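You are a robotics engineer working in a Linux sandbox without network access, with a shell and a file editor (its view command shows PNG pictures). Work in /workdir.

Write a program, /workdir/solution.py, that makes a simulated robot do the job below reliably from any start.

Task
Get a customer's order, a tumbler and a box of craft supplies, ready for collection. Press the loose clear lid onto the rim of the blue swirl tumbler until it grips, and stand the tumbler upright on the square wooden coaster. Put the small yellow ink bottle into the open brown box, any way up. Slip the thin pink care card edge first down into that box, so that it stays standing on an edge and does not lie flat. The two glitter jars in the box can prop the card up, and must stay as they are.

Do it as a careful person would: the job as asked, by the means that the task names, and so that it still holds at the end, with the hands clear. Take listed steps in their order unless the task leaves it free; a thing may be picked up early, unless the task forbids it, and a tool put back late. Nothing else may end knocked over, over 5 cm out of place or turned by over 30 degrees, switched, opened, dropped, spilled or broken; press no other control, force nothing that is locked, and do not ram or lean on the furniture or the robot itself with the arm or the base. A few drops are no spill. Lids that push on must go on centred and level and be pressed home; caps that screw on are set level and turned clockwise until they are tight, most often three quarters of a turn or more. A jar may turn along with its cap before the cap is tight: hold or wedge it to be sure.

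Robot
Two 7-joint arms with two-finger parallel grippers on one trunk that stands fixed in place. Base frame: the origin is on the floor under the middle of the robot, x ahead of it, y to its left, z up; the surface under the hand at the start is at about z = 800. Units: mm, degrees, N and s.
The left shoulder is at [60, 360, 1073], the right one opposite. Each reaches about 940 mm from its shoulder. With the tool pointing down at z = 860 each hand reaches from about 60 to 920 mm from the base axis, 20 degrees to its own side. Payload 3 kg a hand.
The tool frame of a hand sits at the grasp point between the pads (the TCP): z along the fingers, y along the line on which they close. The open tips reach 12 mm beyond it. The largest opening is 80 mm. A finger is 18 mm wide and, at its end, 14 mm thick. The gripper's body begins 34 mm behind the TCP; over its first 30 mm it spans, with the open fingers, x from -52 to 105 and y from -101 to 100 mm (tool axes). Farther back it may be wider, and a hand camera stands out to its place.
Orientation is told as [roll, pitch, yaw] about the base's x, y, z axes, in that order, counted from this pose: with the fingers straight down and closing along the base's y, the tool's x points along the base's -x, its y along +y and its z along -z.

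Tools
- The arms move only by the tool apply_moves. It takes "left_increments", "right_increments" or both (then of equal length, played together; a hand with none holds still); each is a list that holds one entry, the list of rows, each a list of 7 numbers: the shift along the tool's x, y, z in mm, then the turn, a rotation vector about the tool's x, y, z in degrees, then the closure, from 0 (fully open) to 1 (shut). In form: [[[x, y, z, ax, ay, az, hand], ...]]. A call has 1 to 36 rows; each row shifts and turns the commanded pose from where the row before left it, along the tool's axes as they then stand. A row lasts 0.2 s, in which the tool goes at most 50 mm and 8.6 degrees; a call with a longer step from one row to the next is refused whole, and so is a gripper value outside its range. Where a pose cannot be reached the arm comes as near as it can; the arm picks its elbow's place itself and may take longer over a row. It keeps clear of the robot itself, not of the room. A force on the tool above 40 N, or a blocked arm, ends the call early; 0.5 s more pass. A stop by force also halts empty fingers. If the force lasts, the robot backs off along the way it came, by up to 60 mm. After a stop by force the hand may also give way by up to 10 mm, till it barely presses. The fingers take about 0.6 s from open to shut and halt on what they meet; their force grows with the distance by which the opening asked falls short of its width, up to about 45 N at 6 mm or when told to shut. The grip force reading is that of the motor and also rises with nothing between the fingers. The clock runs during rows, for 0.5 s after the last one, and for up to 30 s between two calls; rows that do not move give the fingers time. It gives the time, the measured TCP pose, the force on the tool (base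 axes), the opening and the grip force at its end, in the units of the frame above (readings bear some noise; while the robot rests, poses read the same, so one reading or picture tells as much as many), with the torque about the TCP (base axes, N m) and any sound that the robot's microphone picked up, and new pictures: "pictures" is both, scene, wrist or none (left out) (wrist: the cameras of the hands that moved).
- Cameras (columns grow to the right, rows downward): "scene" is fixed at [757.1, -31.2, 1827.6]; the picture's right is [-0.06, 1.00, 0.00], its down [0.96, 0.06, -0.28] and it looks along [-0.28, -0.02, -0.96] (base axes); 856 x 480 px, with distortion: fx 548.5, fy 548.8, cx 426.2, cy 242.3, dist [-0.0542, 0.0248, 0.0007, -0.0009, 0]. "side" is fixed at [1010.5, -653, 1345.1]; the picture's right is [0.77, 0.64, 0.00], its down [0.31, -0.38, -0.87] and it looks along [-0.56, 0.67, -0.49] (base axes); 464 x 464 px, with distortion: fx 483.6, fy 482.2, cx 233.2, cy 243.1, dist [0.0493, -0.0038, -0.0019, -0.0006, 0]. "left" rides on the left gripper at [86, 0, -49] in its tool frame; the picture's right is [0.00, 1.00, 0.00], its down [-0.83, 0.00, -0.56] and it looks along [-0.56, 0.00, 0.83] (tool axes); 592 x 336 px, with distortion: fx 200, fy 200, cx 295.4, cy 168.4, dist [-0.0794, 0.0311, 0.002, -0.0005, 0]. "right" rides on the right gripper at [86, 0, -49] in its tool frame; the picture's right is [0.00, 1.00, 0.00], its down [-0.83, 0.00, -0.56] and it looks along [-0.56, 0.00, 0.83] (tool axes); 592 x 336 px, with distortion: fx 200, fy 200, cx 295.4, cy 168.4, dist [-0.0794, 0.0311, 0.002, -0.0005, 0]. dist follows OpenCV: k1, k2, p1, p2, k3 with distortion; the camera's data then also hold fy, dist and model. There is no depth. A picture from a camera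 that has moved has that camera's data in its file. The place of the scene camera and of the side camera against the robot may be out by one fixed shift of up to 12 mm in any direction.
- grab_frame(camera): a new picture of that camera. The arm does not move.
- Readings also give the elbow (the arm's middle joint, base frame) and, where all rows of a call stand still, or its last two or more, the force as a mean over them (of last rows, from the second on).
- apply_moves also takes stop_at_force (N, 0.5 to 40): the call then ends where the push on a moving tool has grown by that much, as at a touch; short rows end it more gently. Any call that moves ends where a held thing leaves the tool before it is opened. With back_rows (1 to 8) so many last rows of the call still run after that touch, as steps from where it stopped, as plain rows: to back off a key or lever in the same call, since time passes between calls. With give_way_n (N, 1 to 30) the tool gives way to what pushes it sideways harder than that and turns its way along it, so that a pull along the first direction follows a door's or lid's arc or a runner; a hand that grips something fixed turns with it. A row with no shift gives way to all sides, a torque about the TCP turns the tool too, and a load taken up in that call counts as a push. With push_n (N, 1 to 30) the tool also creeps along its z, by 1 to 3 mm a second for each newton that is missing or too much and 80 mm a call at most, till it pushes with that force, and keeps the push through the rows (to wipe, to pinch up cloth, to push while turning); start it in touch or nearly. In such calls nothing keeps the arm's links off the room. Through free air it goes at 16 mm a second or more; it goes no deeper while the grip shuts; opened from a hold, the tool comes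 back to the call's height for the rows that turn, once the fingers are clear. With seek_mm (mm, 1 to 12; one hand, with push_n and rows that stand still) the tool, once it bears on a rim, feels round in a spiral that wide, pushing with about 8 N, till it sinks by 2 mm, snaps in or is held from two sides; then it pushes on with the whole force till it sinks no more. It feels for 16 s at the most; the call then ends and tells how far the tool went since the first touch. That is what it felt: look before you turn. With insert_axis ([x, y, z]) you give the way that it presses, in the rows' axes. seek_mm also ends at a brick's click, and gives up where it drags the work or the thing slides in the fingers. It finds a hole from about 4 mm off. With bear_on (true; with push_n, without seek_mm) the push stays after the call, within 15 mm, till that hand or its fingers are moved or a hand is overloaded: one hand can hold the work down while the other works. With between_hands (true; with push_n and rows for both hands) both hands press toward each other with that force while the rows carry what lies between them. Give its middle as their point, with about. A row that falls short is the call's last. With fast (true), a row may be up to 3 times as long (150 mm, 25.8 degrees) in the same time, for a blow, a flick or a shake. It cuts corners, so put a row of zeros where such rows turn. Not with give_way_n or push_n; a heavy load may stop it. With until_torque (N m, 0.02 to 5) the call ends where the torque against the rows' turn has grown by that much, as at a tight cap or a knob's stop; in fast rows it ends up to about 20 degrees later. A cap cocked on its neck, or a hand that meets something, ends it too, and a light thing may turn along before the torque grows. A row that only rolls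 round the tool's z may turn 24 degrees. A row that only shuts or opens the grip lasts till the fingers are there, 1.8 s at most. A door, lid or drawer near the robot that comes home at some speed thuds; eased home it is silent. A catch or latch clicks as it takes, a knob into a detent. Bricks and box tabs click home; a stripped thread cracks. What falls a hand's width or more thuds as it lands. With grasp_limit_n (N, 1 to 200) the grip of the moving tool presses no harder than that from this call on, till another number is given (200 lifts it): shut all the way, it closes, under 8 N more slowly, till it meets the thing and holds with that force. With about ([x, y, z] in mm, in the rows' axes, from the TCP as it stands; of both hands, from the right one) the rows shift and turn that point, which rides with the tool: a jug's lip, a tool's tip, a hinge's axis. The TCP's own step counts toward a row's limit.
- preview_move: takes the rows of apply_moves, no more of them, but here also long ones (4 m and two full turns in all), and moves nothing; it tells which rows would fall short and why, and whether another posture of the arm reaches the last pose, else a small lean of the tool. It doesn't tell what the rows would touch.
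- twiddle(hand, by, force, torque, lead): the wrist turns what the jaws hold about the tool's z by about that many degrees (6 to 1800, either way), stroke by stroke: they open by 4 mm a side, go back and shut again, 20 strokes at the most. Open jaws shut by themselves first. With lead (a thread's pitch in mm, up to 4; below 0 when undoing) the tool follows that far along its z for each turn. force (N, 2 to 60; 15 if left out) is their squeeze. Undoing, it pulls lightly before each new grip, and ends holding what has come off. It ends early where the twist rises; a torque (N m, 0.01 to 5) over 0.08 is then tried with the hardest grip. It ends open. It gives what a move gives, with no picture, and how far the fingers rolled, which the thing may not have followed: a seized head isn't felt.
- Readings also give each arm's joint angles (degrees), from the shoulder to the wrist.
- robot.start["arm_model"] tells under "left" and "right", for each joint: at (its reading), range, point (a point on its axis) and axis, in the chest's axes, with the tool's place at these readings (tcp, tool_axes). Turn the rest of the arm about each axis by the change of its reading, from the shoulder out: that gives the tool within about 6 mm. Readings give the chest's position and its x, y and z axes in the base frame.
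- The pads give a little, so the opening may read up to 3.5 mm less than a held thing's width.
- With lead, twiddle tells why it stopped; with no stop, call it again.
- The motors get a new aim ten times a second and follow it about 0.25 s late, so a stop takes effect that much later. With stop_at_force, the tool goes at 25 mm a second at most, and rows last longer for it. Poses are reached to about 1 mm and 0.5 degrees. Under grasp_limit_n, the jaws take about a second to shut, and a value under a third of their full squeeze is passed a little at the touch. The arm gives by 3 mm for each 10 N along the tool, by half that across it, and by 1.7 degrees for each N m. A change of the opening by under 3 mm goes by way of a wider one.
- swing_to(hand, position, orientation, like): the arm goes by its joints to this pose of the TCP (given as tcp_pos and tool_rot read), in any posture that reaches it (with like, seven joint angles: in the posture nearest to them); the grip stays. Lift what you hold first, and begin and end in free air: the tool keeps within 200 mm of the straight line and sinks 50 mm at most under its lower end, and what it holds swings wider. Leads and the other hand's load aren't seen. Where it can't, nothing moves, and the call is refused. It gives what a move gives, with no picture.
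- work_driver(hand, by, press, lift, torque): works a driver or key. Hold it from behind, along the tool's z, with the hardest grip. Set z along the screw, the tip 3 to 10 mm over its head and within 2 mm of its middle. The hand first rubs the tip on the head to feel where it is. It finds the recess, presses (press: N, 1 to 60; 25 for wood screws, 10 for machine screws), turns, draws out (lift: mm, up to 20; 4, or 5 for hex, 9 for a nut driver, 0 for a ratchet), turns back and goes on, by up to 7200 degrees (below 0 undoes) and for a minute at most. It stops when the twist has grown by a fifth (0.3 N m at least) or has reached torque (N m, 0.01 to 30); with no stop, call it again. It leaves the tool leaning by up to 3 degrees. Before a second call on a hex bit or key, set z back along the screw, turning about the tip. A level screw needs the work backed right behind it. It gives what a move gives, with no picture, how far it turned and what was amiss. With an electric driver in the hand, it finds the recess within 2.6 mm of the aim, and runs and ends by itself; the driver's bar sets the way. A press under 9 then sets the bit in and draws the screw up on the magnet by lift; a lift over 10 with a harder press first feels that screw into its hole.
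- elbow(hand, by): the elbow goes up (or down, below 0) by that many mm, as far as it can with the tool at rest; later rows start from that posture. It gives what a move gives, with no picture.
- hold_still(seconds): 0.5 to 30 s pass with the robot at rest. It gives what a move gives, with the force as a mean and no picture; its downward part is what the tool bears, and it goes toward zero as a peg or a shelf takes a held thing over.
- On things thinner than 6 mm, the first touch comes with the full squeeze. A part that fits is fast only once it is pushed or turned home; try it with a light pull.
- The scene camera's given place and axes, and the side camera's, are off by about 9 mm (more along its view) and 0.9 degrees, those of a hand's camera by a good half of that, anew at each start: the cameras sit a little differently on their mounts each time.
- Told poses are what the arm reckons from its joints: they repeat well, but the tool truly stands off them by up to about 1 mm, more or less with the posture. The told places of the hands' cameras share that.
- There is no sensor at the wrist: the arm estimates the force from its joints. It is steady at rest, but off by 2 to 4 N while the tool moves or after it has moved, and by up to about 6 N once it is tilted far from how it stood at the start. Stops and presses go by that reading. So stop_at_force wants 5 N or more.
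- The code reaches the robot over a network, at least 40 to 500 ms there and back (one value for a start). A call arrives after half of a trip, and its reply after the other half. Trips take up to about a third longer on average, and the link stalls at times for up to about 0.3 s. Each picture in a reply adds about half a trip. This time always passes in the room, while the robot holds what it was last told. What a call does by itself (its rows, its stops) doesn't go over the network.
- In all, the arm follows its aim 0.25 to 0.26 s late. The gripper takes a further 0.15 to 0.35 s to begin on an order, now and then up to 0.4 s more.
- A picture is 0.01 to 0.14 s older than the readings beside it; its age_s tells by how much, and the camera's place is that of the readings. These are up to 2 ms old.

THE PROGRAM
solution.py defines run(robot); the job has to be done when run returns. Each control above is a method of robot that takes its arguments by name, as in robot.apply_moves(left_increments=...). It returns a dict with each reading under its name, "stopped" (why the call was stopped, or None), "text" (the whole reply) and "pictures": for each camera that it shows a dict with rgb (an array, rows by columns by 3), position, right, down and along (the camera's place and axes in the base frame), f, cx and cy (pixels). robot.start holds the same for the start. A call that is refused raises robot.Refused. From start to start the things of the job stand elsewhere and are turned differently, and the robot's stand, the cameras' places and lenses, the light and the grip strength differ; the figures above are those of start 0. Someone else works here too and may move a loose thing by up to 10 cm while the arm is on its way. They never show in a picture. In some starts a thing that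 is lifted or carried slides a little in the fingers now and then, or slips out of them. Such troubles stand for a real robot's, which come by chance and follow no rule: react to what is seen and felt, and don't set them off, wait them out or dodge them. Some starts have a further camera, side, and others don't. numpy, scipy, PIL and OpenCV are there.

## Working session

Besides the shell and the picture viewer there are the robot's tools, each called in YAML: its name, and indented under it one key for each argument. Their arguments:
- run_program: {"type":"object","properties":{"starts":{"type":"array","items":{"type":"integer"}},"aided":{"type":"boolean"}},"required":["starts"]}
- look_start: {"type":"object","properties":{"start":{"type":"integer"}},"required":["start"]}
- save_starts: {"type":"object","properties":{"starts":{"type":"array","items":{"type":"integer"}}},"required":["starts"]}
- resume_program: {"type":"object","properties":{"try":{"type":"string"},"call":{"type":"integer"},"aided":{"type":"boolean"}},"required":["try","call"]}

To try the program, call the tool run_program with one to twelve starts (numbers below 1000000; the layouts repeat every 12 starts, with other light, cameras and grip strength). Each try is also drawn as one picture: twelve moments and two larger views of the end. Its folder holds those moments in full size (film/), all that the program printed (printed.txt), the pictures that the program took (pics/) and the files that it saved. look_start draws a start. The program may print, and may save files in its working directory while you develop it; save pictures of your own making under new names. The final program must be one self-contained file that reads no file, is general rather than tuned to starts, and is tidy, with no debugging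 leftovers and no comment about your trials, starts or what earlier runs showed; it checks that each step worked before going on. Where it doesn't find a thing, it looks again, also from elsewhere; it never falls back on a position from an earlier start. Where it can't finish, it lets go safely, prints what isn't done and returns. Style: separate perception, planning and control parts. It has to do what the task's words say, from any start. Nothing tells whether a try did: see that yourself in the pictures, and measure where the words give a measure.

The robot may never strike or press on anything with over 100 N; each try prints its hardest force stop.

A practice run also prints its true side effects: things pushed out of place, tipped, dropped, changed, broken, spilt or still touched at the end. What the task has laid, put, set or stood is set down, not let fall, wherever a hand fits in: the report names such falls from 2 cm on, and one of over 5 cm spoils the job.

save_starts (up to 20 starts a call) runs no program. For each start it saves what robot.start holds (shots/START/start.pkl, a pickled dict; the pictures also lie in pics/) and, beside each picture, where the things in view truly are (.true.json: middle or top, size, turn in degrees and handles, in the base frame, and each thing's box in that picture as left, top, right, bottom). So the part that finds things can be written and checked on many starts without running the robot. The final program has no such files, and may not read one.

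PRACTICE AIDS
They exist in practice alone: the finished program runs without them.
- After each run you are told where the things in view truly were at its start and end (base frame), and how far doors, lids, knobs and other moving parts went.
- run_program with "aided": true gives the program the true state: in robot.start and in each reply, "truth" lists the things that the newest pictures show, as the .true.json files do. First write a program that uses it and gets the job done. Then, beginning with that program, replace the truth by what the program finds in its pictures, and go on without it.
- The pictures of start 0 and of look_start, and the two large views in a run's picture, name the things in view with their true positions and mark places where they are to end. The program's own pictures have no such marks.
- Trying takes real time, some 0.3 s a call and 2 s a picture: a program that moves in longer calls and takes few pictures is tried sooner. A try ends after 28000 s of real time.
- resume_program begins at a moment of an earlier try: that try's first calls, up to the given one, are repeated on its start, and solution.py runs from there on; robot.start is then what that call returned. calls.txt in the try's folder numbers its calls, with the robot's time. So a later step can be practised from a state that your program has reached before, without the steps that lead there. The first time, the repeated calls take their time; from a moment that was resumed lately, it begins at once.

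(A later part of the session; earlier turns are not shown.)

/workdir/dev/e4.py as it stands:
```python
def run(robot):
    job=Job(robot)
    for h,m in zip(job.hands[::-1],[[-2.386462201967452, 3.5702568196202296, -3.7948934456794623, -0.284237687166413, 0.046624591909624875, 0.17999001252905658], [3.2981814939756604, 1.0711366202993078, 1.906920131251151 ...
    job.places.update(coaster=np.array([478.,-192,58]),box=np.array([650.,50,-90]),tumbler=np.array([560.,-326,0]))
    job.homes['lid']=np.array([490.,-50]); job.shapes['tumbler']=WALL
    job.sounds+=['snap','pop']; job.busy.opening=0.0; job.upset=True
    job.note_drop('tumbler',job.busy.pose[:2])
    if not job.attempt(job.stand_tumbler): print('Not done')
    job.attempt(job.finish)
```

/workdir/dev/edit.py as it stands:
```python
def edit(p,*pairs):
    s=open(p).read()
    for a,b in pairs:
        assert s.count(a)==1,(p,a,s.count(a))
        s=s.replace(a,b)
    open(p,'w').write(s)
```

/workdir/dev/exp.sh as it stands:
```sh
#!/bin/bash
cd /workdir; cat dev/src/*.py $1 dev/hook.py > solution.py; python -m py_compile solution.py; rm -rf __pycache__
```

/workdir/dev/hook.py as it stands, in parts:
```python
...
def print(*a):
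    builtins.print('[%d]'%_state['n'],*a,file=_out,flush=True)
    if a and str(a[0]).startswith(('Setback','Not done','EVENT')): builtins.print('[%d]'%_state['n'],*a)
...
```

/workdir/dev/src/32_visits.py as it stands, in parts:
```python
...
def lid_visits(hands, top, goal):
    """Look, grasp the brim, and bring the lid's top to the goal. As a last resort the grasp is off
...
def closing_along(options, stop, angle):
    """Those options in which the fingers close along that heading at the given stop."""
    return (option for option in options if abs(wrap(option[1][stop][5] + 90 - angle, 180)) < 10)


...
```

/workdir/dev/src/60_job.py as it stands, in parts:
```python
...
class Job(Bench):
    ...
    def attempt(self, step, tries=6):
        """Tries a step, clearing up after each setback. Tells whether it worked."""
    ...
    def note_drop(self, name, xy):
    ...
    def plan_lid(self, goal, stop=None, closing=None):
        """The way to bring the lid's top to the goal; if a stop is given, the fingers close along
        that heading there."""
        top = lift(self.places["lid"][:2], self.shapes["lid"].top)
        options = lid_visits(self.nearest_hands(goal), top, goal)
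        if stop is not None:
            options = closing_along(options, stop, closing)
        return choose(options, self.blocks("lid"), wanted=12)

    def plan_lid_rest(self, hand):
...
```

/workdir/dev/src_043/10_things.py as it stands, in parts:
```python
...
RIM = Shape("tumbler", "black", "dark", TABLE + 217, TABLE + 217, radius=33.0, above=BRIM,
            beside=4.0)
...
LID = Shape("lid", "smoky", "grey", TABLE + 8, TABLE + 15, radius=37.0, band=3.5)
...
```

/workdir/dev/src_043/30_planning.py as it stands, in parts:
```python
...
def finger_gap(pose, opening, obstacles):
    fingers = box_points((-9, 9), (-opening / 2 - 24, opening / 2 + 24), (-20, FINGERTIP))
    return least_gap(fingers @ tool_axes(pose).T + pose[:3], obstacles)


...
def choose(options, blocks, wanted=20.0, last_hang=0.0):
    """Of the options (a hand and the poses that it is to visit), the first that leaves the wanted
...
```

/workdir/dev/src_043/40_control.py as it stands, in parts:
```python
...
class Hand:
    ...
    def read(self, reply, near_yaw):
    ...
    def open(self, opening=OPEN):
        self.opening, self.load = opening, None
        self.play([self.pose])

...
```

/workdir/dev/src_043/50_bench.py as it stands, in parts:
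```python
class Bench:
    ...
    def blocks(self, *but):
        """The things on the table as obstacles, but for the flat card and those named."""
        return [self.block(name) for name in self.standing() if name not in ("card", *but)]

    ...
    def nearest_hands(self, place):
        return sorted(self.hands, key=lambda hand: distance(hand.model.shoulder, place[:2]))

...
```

resume_program:
  try: "042_start105"
  call: 105
  aided: true

```text
start 105: the program crashed; ended at 177 s after 1 calls; force stops 0; side effects: done tumbler/cap is still touched; picture: runs/044_start105/film.png
truly, at the start (base frame, mm): blue swirl tumbler middle [560.0, -326.0, 908.0], turned 163.0 degrees; wooden coaster middle [478.0, -192.0, 806.0], turned -122.0 degrees; yellow ink bottle middle [570.0, 290.0, 843.0], turned 0.0 degrees; packing box middle [650.0, 50.0, 844.0], turned -90.0 degrees; care card middle [472.0, 180.0, 801.0], turned -93.0 degrees; gift carton top [650.0, 50.0, 804.0], turned -90.0 degrees; lid middle [650.0, 95.0, 887.0], turned -90.0 degrees; lid middle [650.0, 5.0, 887.0], turned -90.0 degrees; ink bottle cap middle [570.0, 290.0, 873.0], turned 0.0 degrees; glitter jar middle [650.0, 95.0, 847.0], turned -90.0 degrees; glitter jar middle [650.0, 5.0, 847.0], turned -90.0 degrees; tumbler lid middle [490.0, -50.0, 807.0], turned -90.0 degrees; turner arm middle [850.0, 145.0, 896.0], turned 90.0 degrees; black tumbler middle [850.0, 35.0, 895.0], turned 90.0 degrees; ink bottle cap middle [711.0, -301.0, 873.0], turned -71.0 degrees; ink bottle cap middle [711.0, -358.0, 873.0], turned -70.0 degrees
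truly, at the end (base frame, mm): blue swirl tumbler middle [559.0, -330.0, 908.0], turned 160.0 degrees; wooden coaster middle [478.0, -192.0, 806.0], turned -122.0 degrees; yellow ink bottle middle [570.0, 290.0, 843.0], turned 0.0 degrees; packing box middle [650.0, 50.0, 844.0], turned -90.0 degrees; care card middle [472.0, 180.0, 801.0], turned -93.0 degrees; gift carton top [650.0, 50.0, 804.0], turned -90.0 degrees; tumbler lid middle [558.0, -328.0, 1068.0], turned -103.0 degrees; ink bottle cap middle [711.0, -301.0, 873.0], turned -71.0 degrees; ink bottle cap middle [711.0, -358.0, 873.0], turned -70.0 degrees; ink bottle cap middle [715.0, -246.0, 873.0], turned -86.0 degrees; ink bottle cap middle [713.0, -419.0, 873.0], turned -89.0 degrees; teal ink bottle middle [711.0, -301.0, 843.0], turned -71.0 degrees; blue ink bottle middle [711.0, -358.0, 843.0], turned -70.0 degrees; ink bottle cap middle [712.0, -476.0, 873.0], turned -106.0 degrees; white ink bottle middle [715.0, -246.0, 843.0], turned -86.0 degrees; purple ink bottle middle [713.0, -419.0, 843.0], turned -89.0 degrees
[0] EVENT pop None
Traceback (most recent call last):
  File "solution.py", line 2152, in run
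    try: _run(_Spy(robot))
         ~~~~^^^^^^^^^^^^^
  File "solution.py", line 2086, in run
    if not job.attempt(job.stand_tumbler): print('Not done')
           ~~~~~~~~~~~^^^^^^^^^^^^^^^^^^^
  File "solution.py", line 1555, in attempt
    self.clear_up()
    ~~~~~~~~~~~~~^^
  File "solution.py", line 1580, in clear_up
    hand.load.grasp = self.plan_lid_rest(hand)
                      ~~~~~~~~~~~~~~~~~~^^^^^^
  File "solution.py", line 1686, in plan_lid_rest
    start, end = self.homes["tumbler"], self.dropped["tumbler"]
                 ~~~~~~~~~~^^^^^^^^^^^
KeyError: 'tumbler'
```

```bash
cd /workdir && sed -i "s/job.homes\['lid'\]=np.array(\[490.,-50\]);/job.homes['lid']=np.array([490.,-50]); job.homes['tumbler']=np.array([560.,-326]);/" dev/e4.py && dev/exp.sh dev/e4.py; cat dev/e4.py | cut -c1-200
```

```text
def run(robot):
    job=Job(robot)
    for h,m in zip(job.hands[::-1],[[-2.386462201967452, 3.5702568196202296, -3.7948934456794623, -0.284237687166413, 0.046624591909624875, 0.17999001252905658], [3.2981814939756604, 1.071136620299307
    job.places.update(coaster=np.array([478.,-192,58]),box=np.array([650.,50,-90]),tumbler=np.array([560.,-326,0]))
    job.homes['lid']=np.array([490.,-50]); job.homes['tumbler']=np.array([560.,-326]); job.shapes['tumbler']=WALL
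    job.sounds+=['snap','pop']; job.busy.opening=0.0; job.upset=True
    job.note_drop('tumbler',job.busy.pose[:2])
    if not job.attempt(job.stand_tumbler): print('Not done')
    job.attempt(job.finish)
```

resume_program:
  try: "042_start105"
  call: 105
  aided: true

```text
start 105: the program ran to its end; ended at 369 s after 122 calls; force stops 0; side effects: none; picture: runs/045_start105/film.png
truly, at the start (base frame, mm): blue swirl tumbler middle [560.0, -326.0, 908.0], turned 163.0 degrees; wooden coaster middle [478.0, -192.0, 806.0], turned -122.0 degrees; yellow ink bottle middle [570.0, 290.0, 843.0], turned 0.0 degrees; packing box middle [650.0, 50.0, 844.0], turned -90.0 degrees; care card middle [472.0, 180.0, 801.0], turned -93.0 degrees; gift carton top [650.0, 50.0, 804.0], turned -90.0 degrees; lid middle [650.0, 95.0, 887.0], turned -90.0 degrees; lid middle [650.0, 5.0, 887.0], turned -90.0 degrees; ink bottle cap middle [570.0, 290.0, 873.0], turned 0.0 degrees; glitter jar middle [650.0, 95.0, 847.0], turned -90.0 degrees; glitter jar middle [650.0, 5.0, 847.0], turned -90.0 degrees; tumbler lid middle [490.0, -50.0, 807.0], turned -90.0 degrees; turner arm middle [850.0, 145.0, 896.0], turned 90.0 degrees; black tumbler middle [850.0, 35.0, 895.0], turned 90.0 degrees; ink bottle cap middle [711.0, -301.0, 873.0], turned -71.0 degrees; ink bottle cap middle [711.0, -358.0, 873.0], turned -70.0 degrees
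truly, at the end (base frame, mm): blue swirl tumbler middle [479.0, -193.0, 920.0], turned 160.0 degrees; wooden coaster middle [478.0, -192.0, 806.0], turned -122.0 degrees; yellow ink bottle middle [570.0, 290.0, 843.0], turned 0.0 degrees; packing box middle [650.0, 50.0, 844.0], turned -90.0 degrees; care card middle [472.0, 180.0, 801.0], turned -93.0 degrees; gift carton top [650.0, 50.0, 804.0], turned -90.0 degrees; tumbler lid middle [479.0, -193.0, 1030.0], turned -102.0 degrees; ink bottle cap middle [570.0, 290.0, 873.0], turned 0.0 degrees; ink bottle cap middle [712.0, -476.0, 873.0], turned -106.0 degrees; ink bottle cap middle [713.0, -419.0, 873.0], turned -89.0 degrees; ink bottle cap middle [711.0, -358.0, 873.0], turned -70.0 degrees
[0] EVENT pop None
```

```bash
cd /workdir && cut -c1-220 runs/045_start105/trace.txt | head -60; tail -5 runs/043_start105/calls.txt; grep -n "" runs/043_start105/trace.txt | cut -c1-200 | head -20
```

```text
[0]        start stopped: None heard: pop
[0] EVENT pop None
[1]       true lid [ 558. -328. 1068. -103.    0.]  in right [ 3.2  0.5 11.4] w 72.3
[2]       true lid [ 487.  -50.  837. -103.    0.]  in right [ 3.3 -0.2 11.5] w 72.3
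[2]    at right [490.3 -49.8 848.5  -0.1  -0.1  -0.1] [  2.  22.  32. 131. -22.  32.  52.]
[3]       true lid [ 488.  -50.  808. -103.    0.]  in right [ 3.3  0.4 11.5] w 72.3
[3]        apply_moves stopped: stopped in row 12 (right hand): the force on the tool changed by as much as was asked; the commanded pose now lies on the row's line, as far along as the tool got heard: None
[4]       true lid [ 487.  -49.  807. -103.    0.]  in right [ 3.5  0.8 12.5] w 80.0
[13]    pick tumbler 3 False true [ 559. -330.  908.  160.    0.]
[14]    at right [ 561.7 -268.2 1099.8   -0.1    0.1    0. ] [ -7.  -8.  17. 123.   2.  65.   8.]
[16]    pick tumbler 4 ('glaze', 1016.0, array([ 559.9, -331.1,    0. ])) true [ 559. -330.  908.  160.    0.]
[19]    at left [ 650.3   49.4 1047.8    0.1    0.     0. ] [14. 23. 16. 92. -7. 66. 32.]
[21]    see box brown 888.0 (array([649. ,  50.3, -90.1]), 'q 1.00', 'err', array([-1. ,  0.3]))
[28]    pick lid 3 ('smoky', 815.0, array([487.6, -56.6,  -0. ])) true [ 487.  -49.  807. -103.    0.]
[29]    at right [488.3 -55.7 976.2   0.2   0.1  -0.1] [ -0.   4.  36. 130.  -3.  47.  38.]
[31]    see lid smoky 815.0 (array([488.7, -51.3,  -0. ]), 'q 0.73', 'err', array([ 1.7, -2.3]))
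[32]    at right [488.7 -51.4 950.2   0.1   0.1  -0.1] [  0.   8.  36. 130.  -6.  44.  40.]
[34]    see lid smoky 815.0 (array([488.8, -50.5,  -0. ]), 'q 0.79', 'err', array([ 1.8, -1.5]))
[44]       true lid [ 487.  -50.  828. -103.    0.]  in right [ 1.7  0.5 12.5] w 72.3
[45]       true lid [ 489.  -50.  832. -103.    0.]  in right [ 0.9  0.4 13. ] w 72.3
[45]    at right [489.9 -50.4 845.    0.    0.   -0.3] [  4.  22.  30. 131. -21.  32.  51.]
[46]       true lid [ 489.  -50.  808. -103.    0.]  in right [ 1.5  0.3 12.2] w 72.3
[46]        apply_moves stopped: stopped in row 11 (right hand): the force on the tool changed by as much as was asked; the commanded pose now lies on the row's line, as far along as the tool got heard: None
[50]    at right [ 561.2 -331.3 1126.8    0.1    0.     0.3] [-10. -10.  13. 122.   3.  68.   1.]
[52]    see tumbler black 1017.0 (array([ 558.8, -330.9,    0. ]), 'q 0.95', 'err', array([-0.2, -0.9]))
[53]    at right [ 558.6 -330.3 1075.7    0.1    0.    -0.3] [-10.  -8.  13. 127.   2.  61.   2.]
[55]    see tumbler black 1017.0 (array([ 559. , -330.7,    0. ]), 'q 0.96', 'err', array([-0. , -0.7]))
[56]    at right [488.9 -50.4 949.2   0.    0.    0.1] [  5.   7.  31. 130.  -6.  44.  40.]
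[58]    see lid smoky 815.0 (array([490.3, -51.1,  -0.3]), 'q 0.78', 'err', array([ 1.3, -1.1]))
[62]    refit lid [-0.   0.2  0. ] q 0.91 shown 1.00 borne 0.91 err [ 1.3 -0.9]
[75]       true lid [ 490.  -51.  828. -103.    0.]  in right [ 0.8  0.7 12.8] w 72.3
[76]       true lid [ 553. -330. 1052. -103.   13.]  in right [ 0.7  0.6 13.4] w 72.3
[76]    at right [ 556.7 -330.6 1064.9    0.    12.9    0.1] [-12.  -1.  15. 118.   1.  75.   3.]
[78]    refit tumbler [ 0.3 -0.2  0. ] q 0.00 shown 0.03 borne 1.00 err [ 0.2 -0.9]
[79]       true lid [ 553. -331. 1040. -103.   14.]  in right [ 1.2  0.1 13.2] w 72.3
[81]       true lid [ 558. -330. 1019. -103.    1.]  in right [ 0.4  0.5 13.2] w 72.3
[81] seat [-0.2  0.2 -0.6  0.1  0.5  0.2]
[83]       true lid [ 558. -330. 1018. -103.    0.]  in right [ 1.   0.5 12.8] w 72.3
[83]        apply_moves stopped: stopped in row 6 (right hand): the force on the tool changed by as much as was asked; the commanded pose now lies on the row's line, as far along as the tool got heard: None
[83] seated [ 0.3  0.2 -2.   0.1 -0.2  0.2] ['pop', 'pop', 'snap', 'pop']
[86]    at right [ 559.  -330.6 1072.7    0.1   -0.2    0.2] [-12.  -8.  14. 128.   3.  60.   1.]
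[89]        apply_moves stopped: stopped in row 12 (right hand): the force on the tool changed by as much as was asked; the commanded pose now lies on the row's line, as far along as the tool got heard: snap
[89] press height 0.900000000000091 ['pop', 'pop', 'snap', 'pop', 'snap']
[90] pressed [-0.8  0.6 16.2] ['pop', 'pop', 'snap', 'pop', 'snap']
[92]    at right [ 478.1 -330.6 1071.2    0.     0.2   -0.4] [-10. -23.  13. 142.   6.  61.  -0.]
[94]    see tumbler glaze 1016.0 (array([ 559.6, -331.6,    0. ]), 'q 0.64', 'err', array([ 0.6, -1.6]))
[94] tumbler off the coaster's middle 161.6904926364011
[95]    at right [ 478.2 -191.3  972.6    0.2    0.1   -0. ] [ -4.  -9.  26. 144.   6.  44.  18.]
[97]    see coaster wood 812.0 (array([ 478.1, -193.1,   58.2]), 'q 1.00', 'err', array([ 0.1, -1.1]))
[98]    at right [ 518.7 -262.4 1132.3   -0.2   -0.1    0.1] [ -6. -17.  17. 127.   5.  69.   8.]
[100] way free True
[101]    at right [ 479.6 -331.9 1069.9    0.    -0.1    0.2] [-11. -23.  14. 142.   6.  60.  -1.]
[103]    see tumbler glaze 1016.0 (array([ 559.3, -331.6,    0. ]), 'q 0.69', 'err', array([ 0.3, -1.6]))
[108]       true tumbler [ 559. -331.  947.  160.    0.]  in right [ 0.5  0.3 91.6] w 73.0
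[108]       true lid [ 559. -331. 1057. -102.    0.]  in right [  1.1   0.7 -18.4] w 73.0
[109]       true tumbler [ 478. -193.  947.  160.    0.]  in right [ 0.4  0.6 91.8] w 73.0
[109]       true lid [ 477. -193. 1057. -102.    0.]  in right [  1.2   0.4 -18.2] w 73.0
[111]    refit coaster [ 0.1 -0.5  0. ] q 1.00 shown 0.59 borne 1.00 err [ 0.2 -1.7]
[112]       true tumbler [ 478. -193.  921.  160.    0.]  in right [ 0.1  0.3 91.1] w 73.0
[112]       true lid [ 477. -193. 1030. -102.    0.]  in right [  0.9   0.1 -17.9] w 73.0
224 366.6 s apply_moves
225 368.5 s apply_moves
226 370.3 s apply_moves
227 371.4 s apply_moves
228 372.7 s apply_moves
1:[0]        start stopped: None heard: pop
2:[0] EVENT pop None
3:[1]       true lid [ 559. -328. 1079. -103.    0.]  in right [ 2.4  0.  12.1] w 72.3
4:[2]       true lid [ 418. -449. 1185. -103.    2.]  in right [ 2.1  0.7 14.8] w 72.0
5:[3]       true lid [ 417. -450. 1187. -103.    2.]  in right [ 3.1 -0.3 12.8] w 72.0
6:[7]    pick tumbler 3 False true [ 559. -330.  908.  160.    0.]
7:[8]       true lid [ 554. -403.  827.  164.   42.] 
8:[8]        apply_moves stopped: stopped in row 6 (right hand): the held thing left the tool; the commanded pose is now the measured one heard: thud
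9:[8] EVENT thud stopped in row 6 (right hand): the held thing left the tool; the commanded pose is now the measured one
10:[8] Setback: the lid has slipped out of the hand.
11:[9]       true lid [ 550. -407.  807.  102.    0.] 
12:[17]    pick tumbler 3 False true [ 559. -330.  908.  160.    0.]
13:[18]    at right [ 561.1 -267.7 1099.6    0.4    0.3    0.2] [-16.  -8.  25. 123.   4.  65.   7.]
14:[20]    pick tumbler 4 ('glaze', 1016.0, array([ 561.8, -337.3,    0. ])) true [ 559. -330.  908.  160.    0.]
15:[23]    at left [ 650.2   49.5 1047.2    0.1    0.1   -0. ] [14. 23. 16. 92. -7. 66. 32.]
16:[25]    see box brown 888.0 (array([646.2,  57.5, -90.1]), 'q 0.75', 'err', array([-3.8,  7.5]))
17:[32]    pick lid 3 False true [ 550. -407.  807.  102.    0.]
18:[33]    at right [ 483.2 -306.8 1100.3   -0.1    0.    -0.1] [-16. -24.  21. 138.   9.  65.  -0.]
19:[35]    pick lid 4 False true [ 550. -407.  807.  102.    0.]
20:[36]    at right [ 483.9 -428.4 1099.9   -0.    -0.1   -0.1] [-23. -22.  13. 137.   5.  65. -14.]
```

```bash
cd /workdir && cp dev/e4.py dev/e5.py && python - <<'EOF'
s=open('/workdir/dev/e5.py').read()
s=s.replace("""    job.sounds+=['snap','pop']; job.busy.opening=0.0; job.upset=True
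    job.note_drop('tumbler',job.busy.pose[:2])
    if not job.attempt(job.stand_tumbler): print('Not done')""","""    job.upset=False; job.homes.pop('tumbler'); job.shapes['tumbler']=RIM
    job.note_drop('lid',np.array([540.,-440]))
    for st in (job.close_tumbler,job.stand_tumbler):
        if not job.attempt(st): print('Not done')""")
open('/workdir/dev/e5.py','w').write(s)
EOF
dev/exp.sh dev/e5.py; sed -n 112,117p runs/043_start105/calls.txt
```

```text
112 182.4 s grab_frame
113 185.4 s apply_moves
114 187.1 s apply_moves
115 189.0 s apply_moves
116 190.0 s apply_moves
117 191.5 s apply_moves
```

resume_program:
  try: "043_start105"
  call: 114
  aided: true

```text
start 105: the program ran to its end; ended at 523 s after 176 calls; force stops 0; side effects: none; picture: runs/046_start105/film.png
truly, at the start (base frame, mm): blue swirl tumbler middle [560.0, -326.0, 908.0], turned 163.0 degrees; wooden coaster middle [478.0, -192.0, 806.0], turned -122.0 degrees; yellow ink bottle middle [570.0, 290.0, 843.0], turned 0.0 degrees; packing box middle [650.0, 50.0, 844.0], turned -90.0 degrees; care card middle [472.0, 180.0, 801.0], turned -93.0 degrees; gift carton top [650.0, 50.0, 804.0], turned -90.0 degrees; lid middle [650.0, 95.0, 887.0], turned -90.0 degrees; lid middle [650.0, 5.0, 887.0], turned -90.0 degrees; ink bottle cap middle [570.0, 290.0, 873.0], turned 0.0 degrees; glitter jar middle [650.0, 95.0, 847.0], turned -90.0 degrees; glitter jar middle [650.0, 5.0, 847.0], turned -90.0 degrees; tumbler lid middle [490.0, -50.0, 807.0], turned -90.0 degrees; turner arm middle [850.0, 145.0, 896.0], turned 90.0 degrees; black tumbler middle [850.0, 35.0, 895.0], turned 90.0 degrees; ink bottle cap middle [711.0, -301.0, 873.0], turned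 -71.0 degrees; ink bottle cap middle [711.0, -358.0, 873.0], turned -70.0 degrees
truly, at the end (base frame, mm): blue swirl tumbler middle [476.0, -191.0, 920.0], turned 160.0 degrees; wooden coaster middle [478.0, -192.0, 806.0], turned -122.0 degrees; yellow ink bottle middle [570.0, 290.0, 843.0], turned 0.0 degrees; packing box middle [650.0, 50.0, 844.0], turned -90.0 degrees; care card middle [472.0, 180.0, 801.0], turned -93.0 degrees; gift carton top [650.0, 50.0, 804.0], turned -90.0 degrees; ink bottle cap middle [570.0, 290.0, 873.0], turned 0.0 degrees; ink bottle cap middle [712.0, -476.0, 873.0], turned -106.0 degrees; ink bottle cap middle [713.0, -419.0, 873.0], turned -89.0 degrees; ink bottle cap middle [711.0, -358.0, 873.0], turned -70.0 degrees
truly, parts that move: drive socket turns from 0 (shut) to 360 (open) degrees: 0 at the start, 0 to 0 on the way, 0 at the end
[1] EVENT thud None
[30] Setback: the hand met something on its way down to the lid.
[53] Setback: the hand met something on its way down to the lid.
[69] Setback: the lid does not show where it stood.
[92] Setback: the hand met something on its way down to the lid.
[115] Setback: the hand met something on its way down to the lid.
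[141] Setback: the hand met something on its way down to the lid.
[141] Not done
```

```bash
cd /workdir && cut -c1-200 runs/046_start105/trace.txt | grep -v "true tumbler" | head -70
```

```text
[1]       true lid [ 551. -240.  809.  148.  179.] 
[1]        apply_moves stopped: None heard: thud
[1] EVENT thud None
[3]    at left [ 650.2   49.6 1047.3    0.1    0.1   -0. ] [14. 23. 16. 92. -7. 66. 32.]
[5]    see box brown 888.0 (array([649.1,  50. , -90.1]), 'q 1.00', 'err', array([-0.9, -0. ]))
[12]    pick lid 3 ('smoky', 815.0, array([ 549. , -244.6,   -0. ])) true [ 551. -240.  809.  148.  179.]
[13]       true lid [ 552. -241.  807.  147.  180.] 
[13]    at right [ 549.  -243.8 1065.3   -0.1    0.    -0.1] [-17.  -8.  30. 128.   5.  60.  10.]
[15]    see lid smoky 815.0 (array([ 550.3, -243.1,   -0. ]), 'q 0.63', 'err', array([-1.7, -2.1]))
[19]    at left [ 550.5 -232.3  953.3    0.1  -20.1  -90. ] [ 32.  41.  21.  84.   0.  42. -44.]
[21]    see lid smoky 815.0 (array([ 551. , -235.9,    0. ]), 'q 0.69', 'err', array([-1. ,  5.1]))
[30]        apply_moves stopped: stopped in row 6 (left hand): the force on the tool changed by as much as was asked; the commanded pose now lies on the row's line, as far along as the tool got heard:
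[30] Setback: the hand met something on its way down to the lid.
[33]    at left [ 651.3   49.7 1047.5   -0.2    0.5   -0.4] [25. 22.  4. 91. -1. 67. 28.]
[35]    see box brown 888.0 (array([648.8,  50.2, -90.1]), 'q 1.00', 'err', array([-1.2,  0.2]))
[38]    at right [ 551.1 -235.4 1065.2    0.     0.1    0. ] [  5.  -7.   9. 127.   1.  60.  13.]
[40]    see lid smoky 815.0 (array([ 550.9, -242.2,    0. ]), 'q 0.61', 'err', array([-1.1, -1.2]))
[43]    at left [ 556.4 -230.7  950.9    0.3  -20.  -104.8] [ 42.  42.   7.  78.  15.  50. -67.]
[45]    see lid smoky 815.0 (array([ 550.8, -235.4,    0. ]), 'q 0.61', 'err', array([-1.2,  5.6]))
[53]        apply_moves stopped: stopped in row 6 (left hand): the force on the tool changed by as much as was asked; the commanded pose now lies on the row's line, as far along as the tool got heard:
[53] Setback: the hand met something on its way down to the lid.
[56]    at left [ 649.8   49.4 1050.3    0.1   -0.1   -0.2] [ 40.  22. -14.  92.   6.  67.  24.]
[58]    see box brown 888.0 (array([649. ,  50.4, -90.1]), 'q 1.00', 'err', array([-1. ,  0.4]))
[62]    at right [ 550.6 -235.3 1063.6    0.     0.1    0. ] [  4.  -7.  10. 127.   1.  59.  13.]
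[64]    see lid smoky 815.0 (array([ 550.4, -242.2,    0. ]), 'q 0.65', 'err', array([-1.6, -1.2]))
[67]    at left [ 554.9 -231.7  948.3   -0.4  -20.2 -120. ] [ 34.  47.  18.  71.   7.  58. -78.]
[69]    see lid smoky 815.0 None
[69] Setback: the lid does not show where it stood.
[72]    at left [ 648.    50.4 1048.1   -0.1   -0.3   -0.1] [34. 22. -7. 93.  3. 66. 26.]
[74]    see box brown 888.0 (array([649. ,  49.9, -90.1]), 'q 1.00', 'err', array([-1. , -0.1]))
[78]    at right [ 550.3 -243.2 1063.5   -0.4   -0.1   -0.1] [  4.  -7.   9. 128.   1.  59.  13.]
[80]    see lid smoky 815.0 (array([ 550.8, -241.8,    0. ]), 'q 0.65', 'err', array([-1.2, -0.8]))
[83]    at left [ 554.3 -233.3  953.5    0.1  -20.3 -120.4] [ 34.  47.  18.  71.   7.  58. -78.]
[85]    see lid smoky 815.0 (array([ 552. , -236.2,    0. ]), 'q 0.54', 'err', array([-0. ,  4.8]))
[92]        apply_moves stopped: stopped in row 6 (left hand): the force on the tool changed by as much as was asked; the commanded pose now lies on the row's line, as far along as the tool got heard:
[92] Setback: the hand met something on its way down to the lid.
[95]    at left [ 649.5   50.  1047.8   -0.1   -0.1   -0.2] [35. 22. -9. 92.  4. 66. 25.]
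[97]    see box brown 888.0 (array([648.9,  50.1, -90.1]), 'q 1.00', 'err', array([-1.1,  0.1]))
[101]    at right [ 551.5 -235.6 1066.1    0.     0.1    0. ] [  4.  -7.  10. 127.   1.  60.  13.]
[103]    see lid smoky 815.0 (array([ 550.5, -242.2,    0. ]), 'q 0.67', 'err', array([-1.5, -1.2]))
[106]    at left [ 557.7 -234.   950.1   -0.   -19.9 -135.2] [ 36.  52.  17.  61.   7.  68. -92.]
[108]    see lid smoky 815.0 (array([ 547.5, -243.7,    0. ]), 'q 0.45', 'err', array([-4.5, -2.7]))
[115]        apply_moves stopped: stopped in row 6 (left hand): the force on the tool changed by as much as was asked; the commanded pose now lies on the row's line, as far along as the tool got heard
[115] Setback: the hand met something on its way down to the lid.
[118]    at left [ 648.    49.4 1047.6    0.     0.1    0. ] [ 36.  22. -10.  92.   4.  66.  25.]
[120]    see box brown 888.0 (array([648.8,  50.3, -90.1]), 'q 1.00', 'err', array([-1.2,  0.3]))
[124]    at right [ 547.2 -243.6 1065.7   -0.2    0.1    0. ] [  4.  -8.   9. 128.   1.  60.  12.]
[126]    see lid smoky 815.0 (array([ 550.5, -242.7,   -0. ]), 'q 0.69', 'err', array([-1.5, -1.7]))
[129]    at left [ 550.5 -231.3  949.6    0.1  -20.   -74.8] [ 32.  40.  21.  87.  -7.  37. -23.]
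[131]    see lid smoky 815.0 (array([ 550.2, -236.1,    0. ]), 'q 0.70', 'err', array([-1.8,  4.9]))
[141]        apply_moves stopped: stopped in row 6 (left hand): the force on the tool changed by as much as was asked; the commanded pose now lies on the row's line, as far along as the tool got heard
[141] Setback: the hand met something on its way down to the lid.
[141] Not done
[146]    at right [ 479.4 -325.2 1070.7    0.     0.     0.1] [  1. -22.   4. 142.   2.  60.   3.]
[148]    see tumbler glaze 1016.0 (array([ 559.8, -332.3,   -0. ]), 'q 0.68', 'err', array([ 0.8, -1.3]))
[148] tumbler off the coaster's middle 162.40192934242964
[149]    at right [ 478.2 -191.7  972.4    0.     0.1   -0. ] [  7.  -9.  15. 144.   3.  44.  20.]
[151]    see coaster wood 812.0 (array([ 478. , -192.8,   58.3]), 'q 1.00', 'err', array([-0. , -0.8]))
[152]    at right [ 519.1 -262.9 1131.4    0.     0.2   -0. ] [  3. -16.   8. 127.   2.  69.  10.]
[154] way free True
[155]    at right [ 479.7 -332.1 1069.6    0.     0.2   -0. ] [  1. -22.   3. 142.   1.  60.   3.]
[157]    see tumbler glaze 1016.0 (array([ 559.5, -332.2,    0. ]), 'q 0.68', 'err', array([ 0.5, -1.2]))
[165]    refit coaster [ 0.4 -0.1  0.1] q 1.00 shown 0.58 borne 1.00 err [ 0.4 -0.9]
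[166]        apply_moves stopped: stopped in row 12 (right hand): the force on the tool changed by as much as was asked; the commanded pose now lies on the row's line, as far along as the tool got hea
[168] stand height 0.2999999999999545 base [-1.1 -0.4]
[174]    see tumbler glaze 1028.0 (array([ 476.5, -192.4,   -0. ]), 'q 0.69', 'err', array([ 0.5, -1.4]))
[174] tumbler off the coaster's middle 1.559555004848098
[176] END {'tumbler': array([ 476., -191.,  920.,  160.,    0.]), 'coaster': array([ 478., -192.,  806., -122.,    0.]), 'bottle': array([570., 290., 843.,   0.,   0.]), 'box': array([650.,  50., 844.
```

View /workdir/runs/046_start105/film.png

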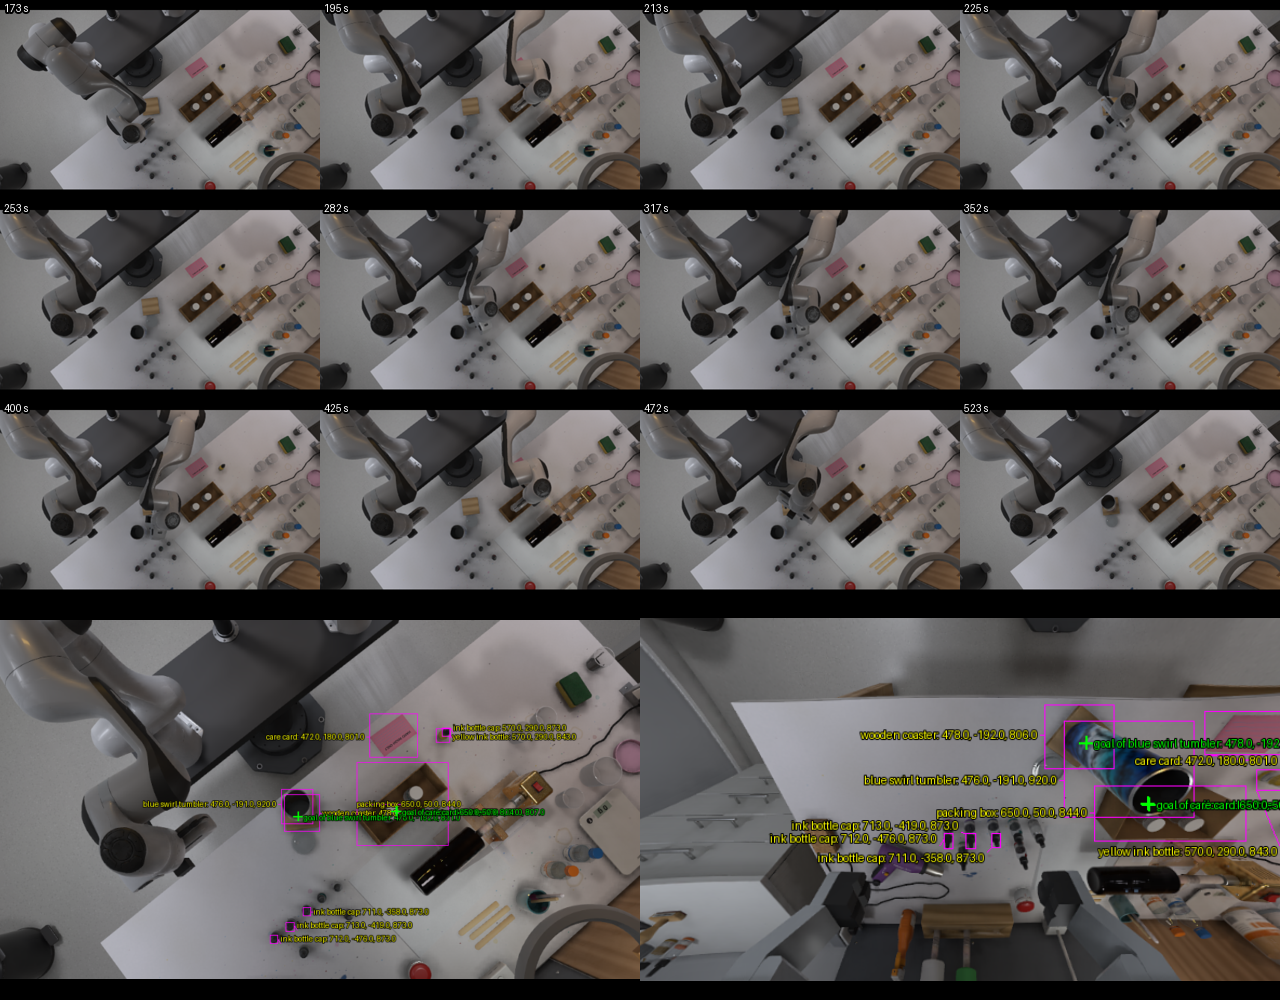

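```bash
cd /workdir/dev && python - <<'EOF'
from edit import edit
edit('src/60_job.py',
('''        options = lid_visits(self.nearest_hands(goal), top, goal)
        if stop is not None:
            options = closing_along(options, stop, closing)
        return choose(options, self.blocks("lid"), wanted=12)
''','''        blocks = self.blocks("lid")
        options = lid_visits(self.nearest_hands(goal), top, goal)
        if stop is not None:
            options = closing_along(options, stop, closing)
        if self.shapes["lid"] is LID:
            options = (option for option in options if finger_gap(option[1][1], 66, blocks) > 0)
        return choose(options, blocks, wanted=12)
'''))
EOF
cat fake.py; cat t_plan1.py | head -40; cd ..; dev/exp.sh dev/e5.py
```

```text
from load import *
import time
class Fake:
    def __init__(s,k): s.start=pickle.load(open(f'/workdir/shots/{k}/start.pkl','rb'))
def put(h,p):
    for q in between(h.pose,p,60,20): h.joints=h.model.solve(q,h.joints,40)
    h.pose=p
def job(k):
    j=Job(Fake(k)); j.places={n:np.array(p,float) for n,p in LAY[k].items()}
    for h in j.hands: put(h,make_pose((420,450*h.outward),1200,0))
    return j
def tr(name,f):
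    t=time.time()
    try: h,st=f(); print('  ',name,h.side,' '.join(str(np.round(s).astype(int)) for s in st[-2:]),'%.1fs'%(time.time()-t))
    except Setback as e: print('  ',name,'FAIL',e,'%.1fs'%(time.time()-t))
from load import *
import time
class Fake:
    def __init__(s,k): s.start=pickle.load(open(f'/workdir/shots/{k}/start.pkl','rb'))
def put(h,p):
    for q in between(h.pose,p,60,20): h.joints=h.model.solve(q,h.joints,40)
    h.pose=p
def tr(name,f):
    t=time.time()
    try: h,st=f(); print('  ',name,h.side,' '.join(str(np.round(s).astype(int)) for s in st[-2:]),'%.1fs'%(time.time()-t))
    except Setback as e: print('  ',name,'FAIL',e,'%.1fs'%(time.time()-t))
for k in range(12):
    j=Job(Fake(k)); j.places={n:np.array(p,float) for n,p in LAY[k].items()}; P=j.places
    for h in j.hands: put(h,make_pose((420,450*h.outward),1200,0))
    print(k)
    for sh in (BOX,RIM,LID,COASTER,WALL,CAP,CARD):
        for turn,up in ((0,0),(45,100),(-45,100)):
            try:
                h,(p,)=choose(vantages(j.nearest_hands(P[sh.name]),sh,P[sh.name],turn,up),j.blocks())
                if p[4] and turn==0: print('   vantage',sh.name,h.side,p)
            except Setback: print('   no vantage',sh.name,turn)
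    tr('lid',lambda:choose(lid_visits(j.nearest_hands(P['tumbler']),P['lid'],P['tumbler']),j.blocks(),wanted=12))
    tr('tumb',lambda:choose(tumbler_visits(j.nearest_hands(P['coaster']),WALL,P['tumbler'],P['coaster']),j.blocks('tumbler'),wanted=15,last_hang=205))
```

resume_program:
  try: "043_start105"
  call: 114
  aided: true

```text
start 105: the program ran to its end; ended at 1251 s after 573 calls; force stops 1, the hardest at 50 N; side effects: done tumbler/cap on the floor; done tumbler/cap was dropped, not set down; picture: runs/047_start105/film.png
truly, at the start (base frame, mm): blue swirl tumbler middle [560.0, -326.0, 908.0], turned 163.0 degrees; wooden coaster middle [478.0, -192.0, 806.0], turned -122.0 degrees; yellow ink bottle middle [570.0, 290.0, 843.0], turned 0.0 degrees; packing box middle [650.0, 50.0, 844.0], turned -90.0 degrees; care card middle [472.0, 180.0, 801.0], turned -93.0 degrees; gift carton top [650.0, 50.0, 804.0], turned -90.0 degrees; lid middle [650.0, 95.0, 887.0], turned -90.0 degrees; lid middle [650.0, 5.0, 887.0], turned -90.0 degrees; ink bottle cap middle [570.0, 290.0, 873.0], turned 0.0 degrees; glitter jar middle [650.0, 95.0, 847.0], turned -90.0 degrees; glitter jar middle [650.0, 5.0, 847.0], turned -90.0 degrees; tumbler lid middle [490.0, -50.0, 807.0], turned -90.0 degrees; turner arm middle [850.0, 145.0, 896.0], turned 90.0 degrees; black tumbler middle [850.0, 35.0, 895.0], turned 90.0 degrees; ink bottle cap middle [711.0, -301.0, 873.0], turned -71.0 degrees; ink bottle cap middle [711.0, -358.0, 873.0], turned -70.0 degrees
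truly, at the end (base frame, mm): blue swirl tumbler middle [560.0, -333.0, 908.0], turned 156.0 degrees; wooden coaster middle [478.0, -192.0, 806.0], turned -122.0 degrees; yellow ink bottle middle [570.0, 290.0, 843.0], turned 0.0 degrees; packing box middle [650.0, 50.0, 844.0], turned -90.0 degrees; care card middle [473.0, 181.0, 801.0], turned -92.0 degrees; gift carton top [650.0, 50.0, 804.0], turned -90.0 degrees; ink bottle cap middle [570.0, 290.0, 873.0], turned 0.0 degrees; ink bottle cap middle [712.0, -476.0, 873.0], turned -106.0 degrees; ink bottle cap middle [713.0, -419.0, 873.0], turned -89.0 degrees; ink bottle cap middle [711.0, -358.0, 873.0], turned -70.0 degrees
truly, parts that move: drive socket turns from 0 (shut) to 360 (open) degrees: 0 at the start, 0 to 0 on the way, 0 at the end; turner switch turns from -12 (shut) to 12 (open) degrees: -12 at the start, -12 to -12 on the way, -12 at the end
[1] EVENT thud None
[66] Setback: the lid is not held by its brim.
[144] Setback: the left hand has met something.
[146] EVENT None stopped in row 18 (left hand): the held thing left the tool; the commanded pose is now the measured one
[146] Setback: the lid has slipped out of the hand.
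[147] EVENT thud, thud None
[149] EVENT out of reach
[194] Setback: the lid is nowhere to be seen.
[242] Setback: the lid is nowhere to be seen.
[290] Setback: the lid is nowhere to be seen.
[290] Not done
[309] EVENT None stopped in row 5 (right hand): the held thing left the tool; the commanded pose is now the measured one
[309] Setback: the tumbler has slipped out of the hand.
[369] Setback: the lid is nowhere to be seen.
[419] Setback: the lid is nowhere to be seen.
[469] Setback: the lid is nowhere to be seen.
[519] Setback: the lid is nowhere to be seen.
[569] Setback: the lid is nowhere to be seen.
[569] Not done
```

```bash
cd /workdir; awk -F'[][]' '$2>=0 && $2<=150' runs/047_start105/trace.txt | cut -c1-190 | grep -v "true tumbler" | head -90
```

```text
[1]       true lid [ 551. -240.  809.  148.  179.] 
[1]        apply_moves stopped: None heard: thud
[1] EVENT thud None
[3]    at left [ 650.2   49.6 1047.3    0.1    0.1   -0. ] [14. 23. 16. 92. -7. 66. 32.]
[5]    see box brown 888.0 (array([649.1,  50. , -90.1]), 'q 1.00', 'err', array([-0.9,  0. ]))
[12]    pick lid 3 ('smoky', 815.0, array([ 548.6, -244.5,   -0. ])) true [ 551. -240.  809.  148.  179.]
[13]       true lid [ 552. -241.  807.  147.  180.] 
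[13]    at right [ 549.3 -243.8 1066.1    0.    -0.1   -0. ] [-15.  -8.  28. 128.   4.  60.  10.]
[15]    see lid smoky 815.0 (array([ 550.4, -243.4,   -0. ]), 'q 0.63', 'err', array([-1.6, -2.4]))
[16]    at right [ 547.1 -241.2  949.1    0.1   20.   150.2] [  -8.   -1.   23.  144.  -32.   26. -108.]
[18]    see lid smoky 815.0 (array([ 550.2, -241.8,    0. ]), 'q 0.41', 'err', array([-1.8, -0.8]))
[31]       true lid [ 551. -243.  807.  148.  180.]  in right [-0.8  0.4 13.5] w 71.7
[33]       true lid [ 551. -243.  827.  148.  180.]  in right [-1.   0.4 13.6] w 71.7
[34]       true lid [489. -49. 832. 150. 177.]  in right [-1.8  0.1 13.8] w 71.7
[34]    at right [486.4 -47.5 845.6  -0.2  20.  150.2] [  5.  22.  33. 132. -59.  35. -64.]
[35]       true lid [489. -49. 808. 150. 180.]  in right [-1.5 -0.1 12.6] w 71.7
[35]        apply_moves stopped: stopped in row 11 (right hand): the force on the tool changed by as much as was asked; the commanded pose now lies on the row's line, as far along as the too
[40]    at right [ 559.5 -325.4 1126.8   -0.4   -0.1    0.3] [-26. -12.  28. 122.   5.  68.  -1.]
[42]    see tumbler black 1017.0 (array([ 558.9, -331.5,    0. ]), 'q 0.96', 'err', array([-0.1, -0.5]))
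[43]    at right [ 559.  -331.2 1075.9    0.3   -0.1    0.3] [-25.  -9.  27. 127.   5.  61.  -1.]
[45]    see tumbler black 1017.0 (array([ 558.9, -331.3,   -0. ]), 'q 0.97', 'err', array([-0.1, -0.3]))
[46]    at right [488.4 -49.9 950.    0.2   0.    0.1] [-13.   9.  49. 130. -10.  44.  43.]
[48]    see lid smoky 815.0 (array([485.5, -50.3,   0.1]), 'q 0.81', 'err', array([-3.5, -1.3]))
[52]    refit lid [-0.7  0.2 -0. ] q 0.79 shown 1.00 borne 0.79 err [-4.2 -1.1]
[66]       true lid [489. -51. 828. 150. 180.]  in right [-3.5  0.1 12.7] w 63.4
[66] Setback: the lid is not held by its brim.
[67]       true lid [488. -49. 835. 150. 180.]  in right [-3.1  0.6 12.8] w 63.4
[67]    at right [485.  -49.6 847.8  -0.2   0.3   0.1] [ -4.  24.  39. 131. -27.  34.  55.]
[68]       true lid [489. -49. 808. 150. 180.]  in right [-3.8  0.3 11.8] w 63.4
[68]        apply_moves stopped: stopped in row 12 (right hand): the force on the tool changed by as much as was asked; the commanded pose now lies on the row's line, as far along as the too
[73]    at left [ 648.9   50.5 1048.3    0.1    0.    -0. ] [14. 22. 16. 92. -7. 66. 32.]
[75]    see box brown 888.0 (array([649. ,  50.2, -90. ]), 'q 1.00', 'err', array([-1. ,  0.2]))
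[78]    at right [483.5 -49.2 974.8  -0.1   0.3   0.1] [-12.   5.  48. 130.  -5.  48.  40.]
[80]    see lid smoky 815.0 (array([485.5, -50.4,   0.1]), 'q 0.81', 'err', array([-3.5, -1.4]))
[81]    at right [484.8 -49.8 949.9  -0.1   0.2   0.1] [-11.   9.  47. 130.  -9.  44.  42.]
[83]    see lid smoky 815.0 (array([485.6, -50.5,   0.1]), 'q 0.88', 'err', array([-3.4, -1.5]))
[95]       true lid [489. -50. 827. 150. 180.]  in right [-3.8  0.3 13.7] w 63.4
[96]       true lid [494. -50. 833. 150. 179.]  in right [-3.5 -0.1 13.2] w 63.4
[96]    at right [490.5 -49.8 846.2  -0.4  -0.2  -0.2] [ -3.  24.  37. 130. -28.  33.  55.]
[97]       true lid [493. -49. 808. 150. 179.]  in right [-2.8  0.7 13.6] w 63.4
[97]        apply_moves stopped: stopped in row 10 (right hand): the force on the tool changed by as much as was asked; the commanded pose now lies on the row's line, as far along as the too
[100]    at right [487.6 -49.8 960.4   0.3  25.1   0.9] [-12.  23.  47. 112.  -2.  73.  36.]
[102] edge Edge(point=array([402.1, -50.8]), inward=np.float64(0.0))
[106]    at left [479.6 -50.  949.8   0.1 -19.8  -0.2] [  8.  14.  38. 126. -42.  35.  78.]
[108]    see lid smoky 815.0 (array([488.4, -48.9,   0.3]), 'q 0.80', 'err', array([-4.6,  0.1]))
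[121]       true lid [495. -49. 808. 151. 179.]  in left [-12.6   0.4  19.2] w 59.8
[123]       true lid [494. -48. 827. 151. 178.]  in left [-12.5   0.5  18. ] w 59.8
[124]       true lid [412. 122. 831.  60. 179.]  in left [-13.6   0.5  19. ] w 59.2
[124]    at left [411.4 141.3 844.1   0.2 -20.2 -90. ] [   7.    6.   26.  154.   58.   17. -112.]
[125]       true lid [412. 122. 810.  60. 179.]  in left [-13.5  -0.2  18.8] w 58.9
[125]        apply_moves stopped: stopped in row 9 (left hand): the force on the tool changed by as much as was asked; the commanded pose now lies on the row's line, as far along as the tool
[126]       true lid [412. 122. 808.  60. 176.]  in left [-12.7  -0.2  20.7] w 80.0
[128]    at left [ 337.5  102.9 1049.7    0.2    0.1  -70. ] [ -0. -38.  41. 149.  26.  64. -49.]
[134]       true card [472. 180. 802. -93.   2.]  in left [ 26.2  -5.8 102. ] w 14.4
[134]       true lid [412. 122. 809.  60. 178.]  in left [-7.7  1.4 25.7] w 14.4
[136]       true card [472. 180. 801. -93.   0.]  in left [ 26.5 -46.7 101.8] w 14.4
[136]       true lid [412. 122. 849.  60. 178.]  in left [-8.   1.3 25.8] w 14.4
[137]       true lid [364. 104. 958.  60. 178.]  in left [-7.6  0.9 25.3] w 14.4
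[138]       true lid [360. 118. 956. -20.   2.]  in left [-7.5  1.6 25.6] w 14.4
[139]       true lid [405. 137. 826. -20.   2.]  in left [-7.2  0.9 25.1] w 14.4
[140]       true lid [407. 137. 821. -20.   1.]  in left [-7.7  0.5 25.5] w 14.4
[144]        apply_moves stopped: stopped in row 2 (left hand): the force on the tool passed its limit at 50 N (the readings are from after the stop); the commanded pose is now the measured 
[144] Setback: the left hand has met something.
[145]       true lid [382. 144. 791.  70.  52.]  in left [ 11.2 -27.   24.5] w 15.0
[146]       true lid [382. 125. 543. 102.  76.] 
[146]        apply_moves stopped: stopped in row 18 (left hand): the held thing left the tool; the commanded pose is now the measured one heard: None
[146] EVENT None stopped in row 18 (left hand): the held thing left the tool; the commanded pose is now the measured one
[146] Setback: the lid has slipped out of the hand.
[147]        apply_moves stopped: None heard: thud, thud
[147] EVENT thud, thud None
[149] EVENT out of reach
```

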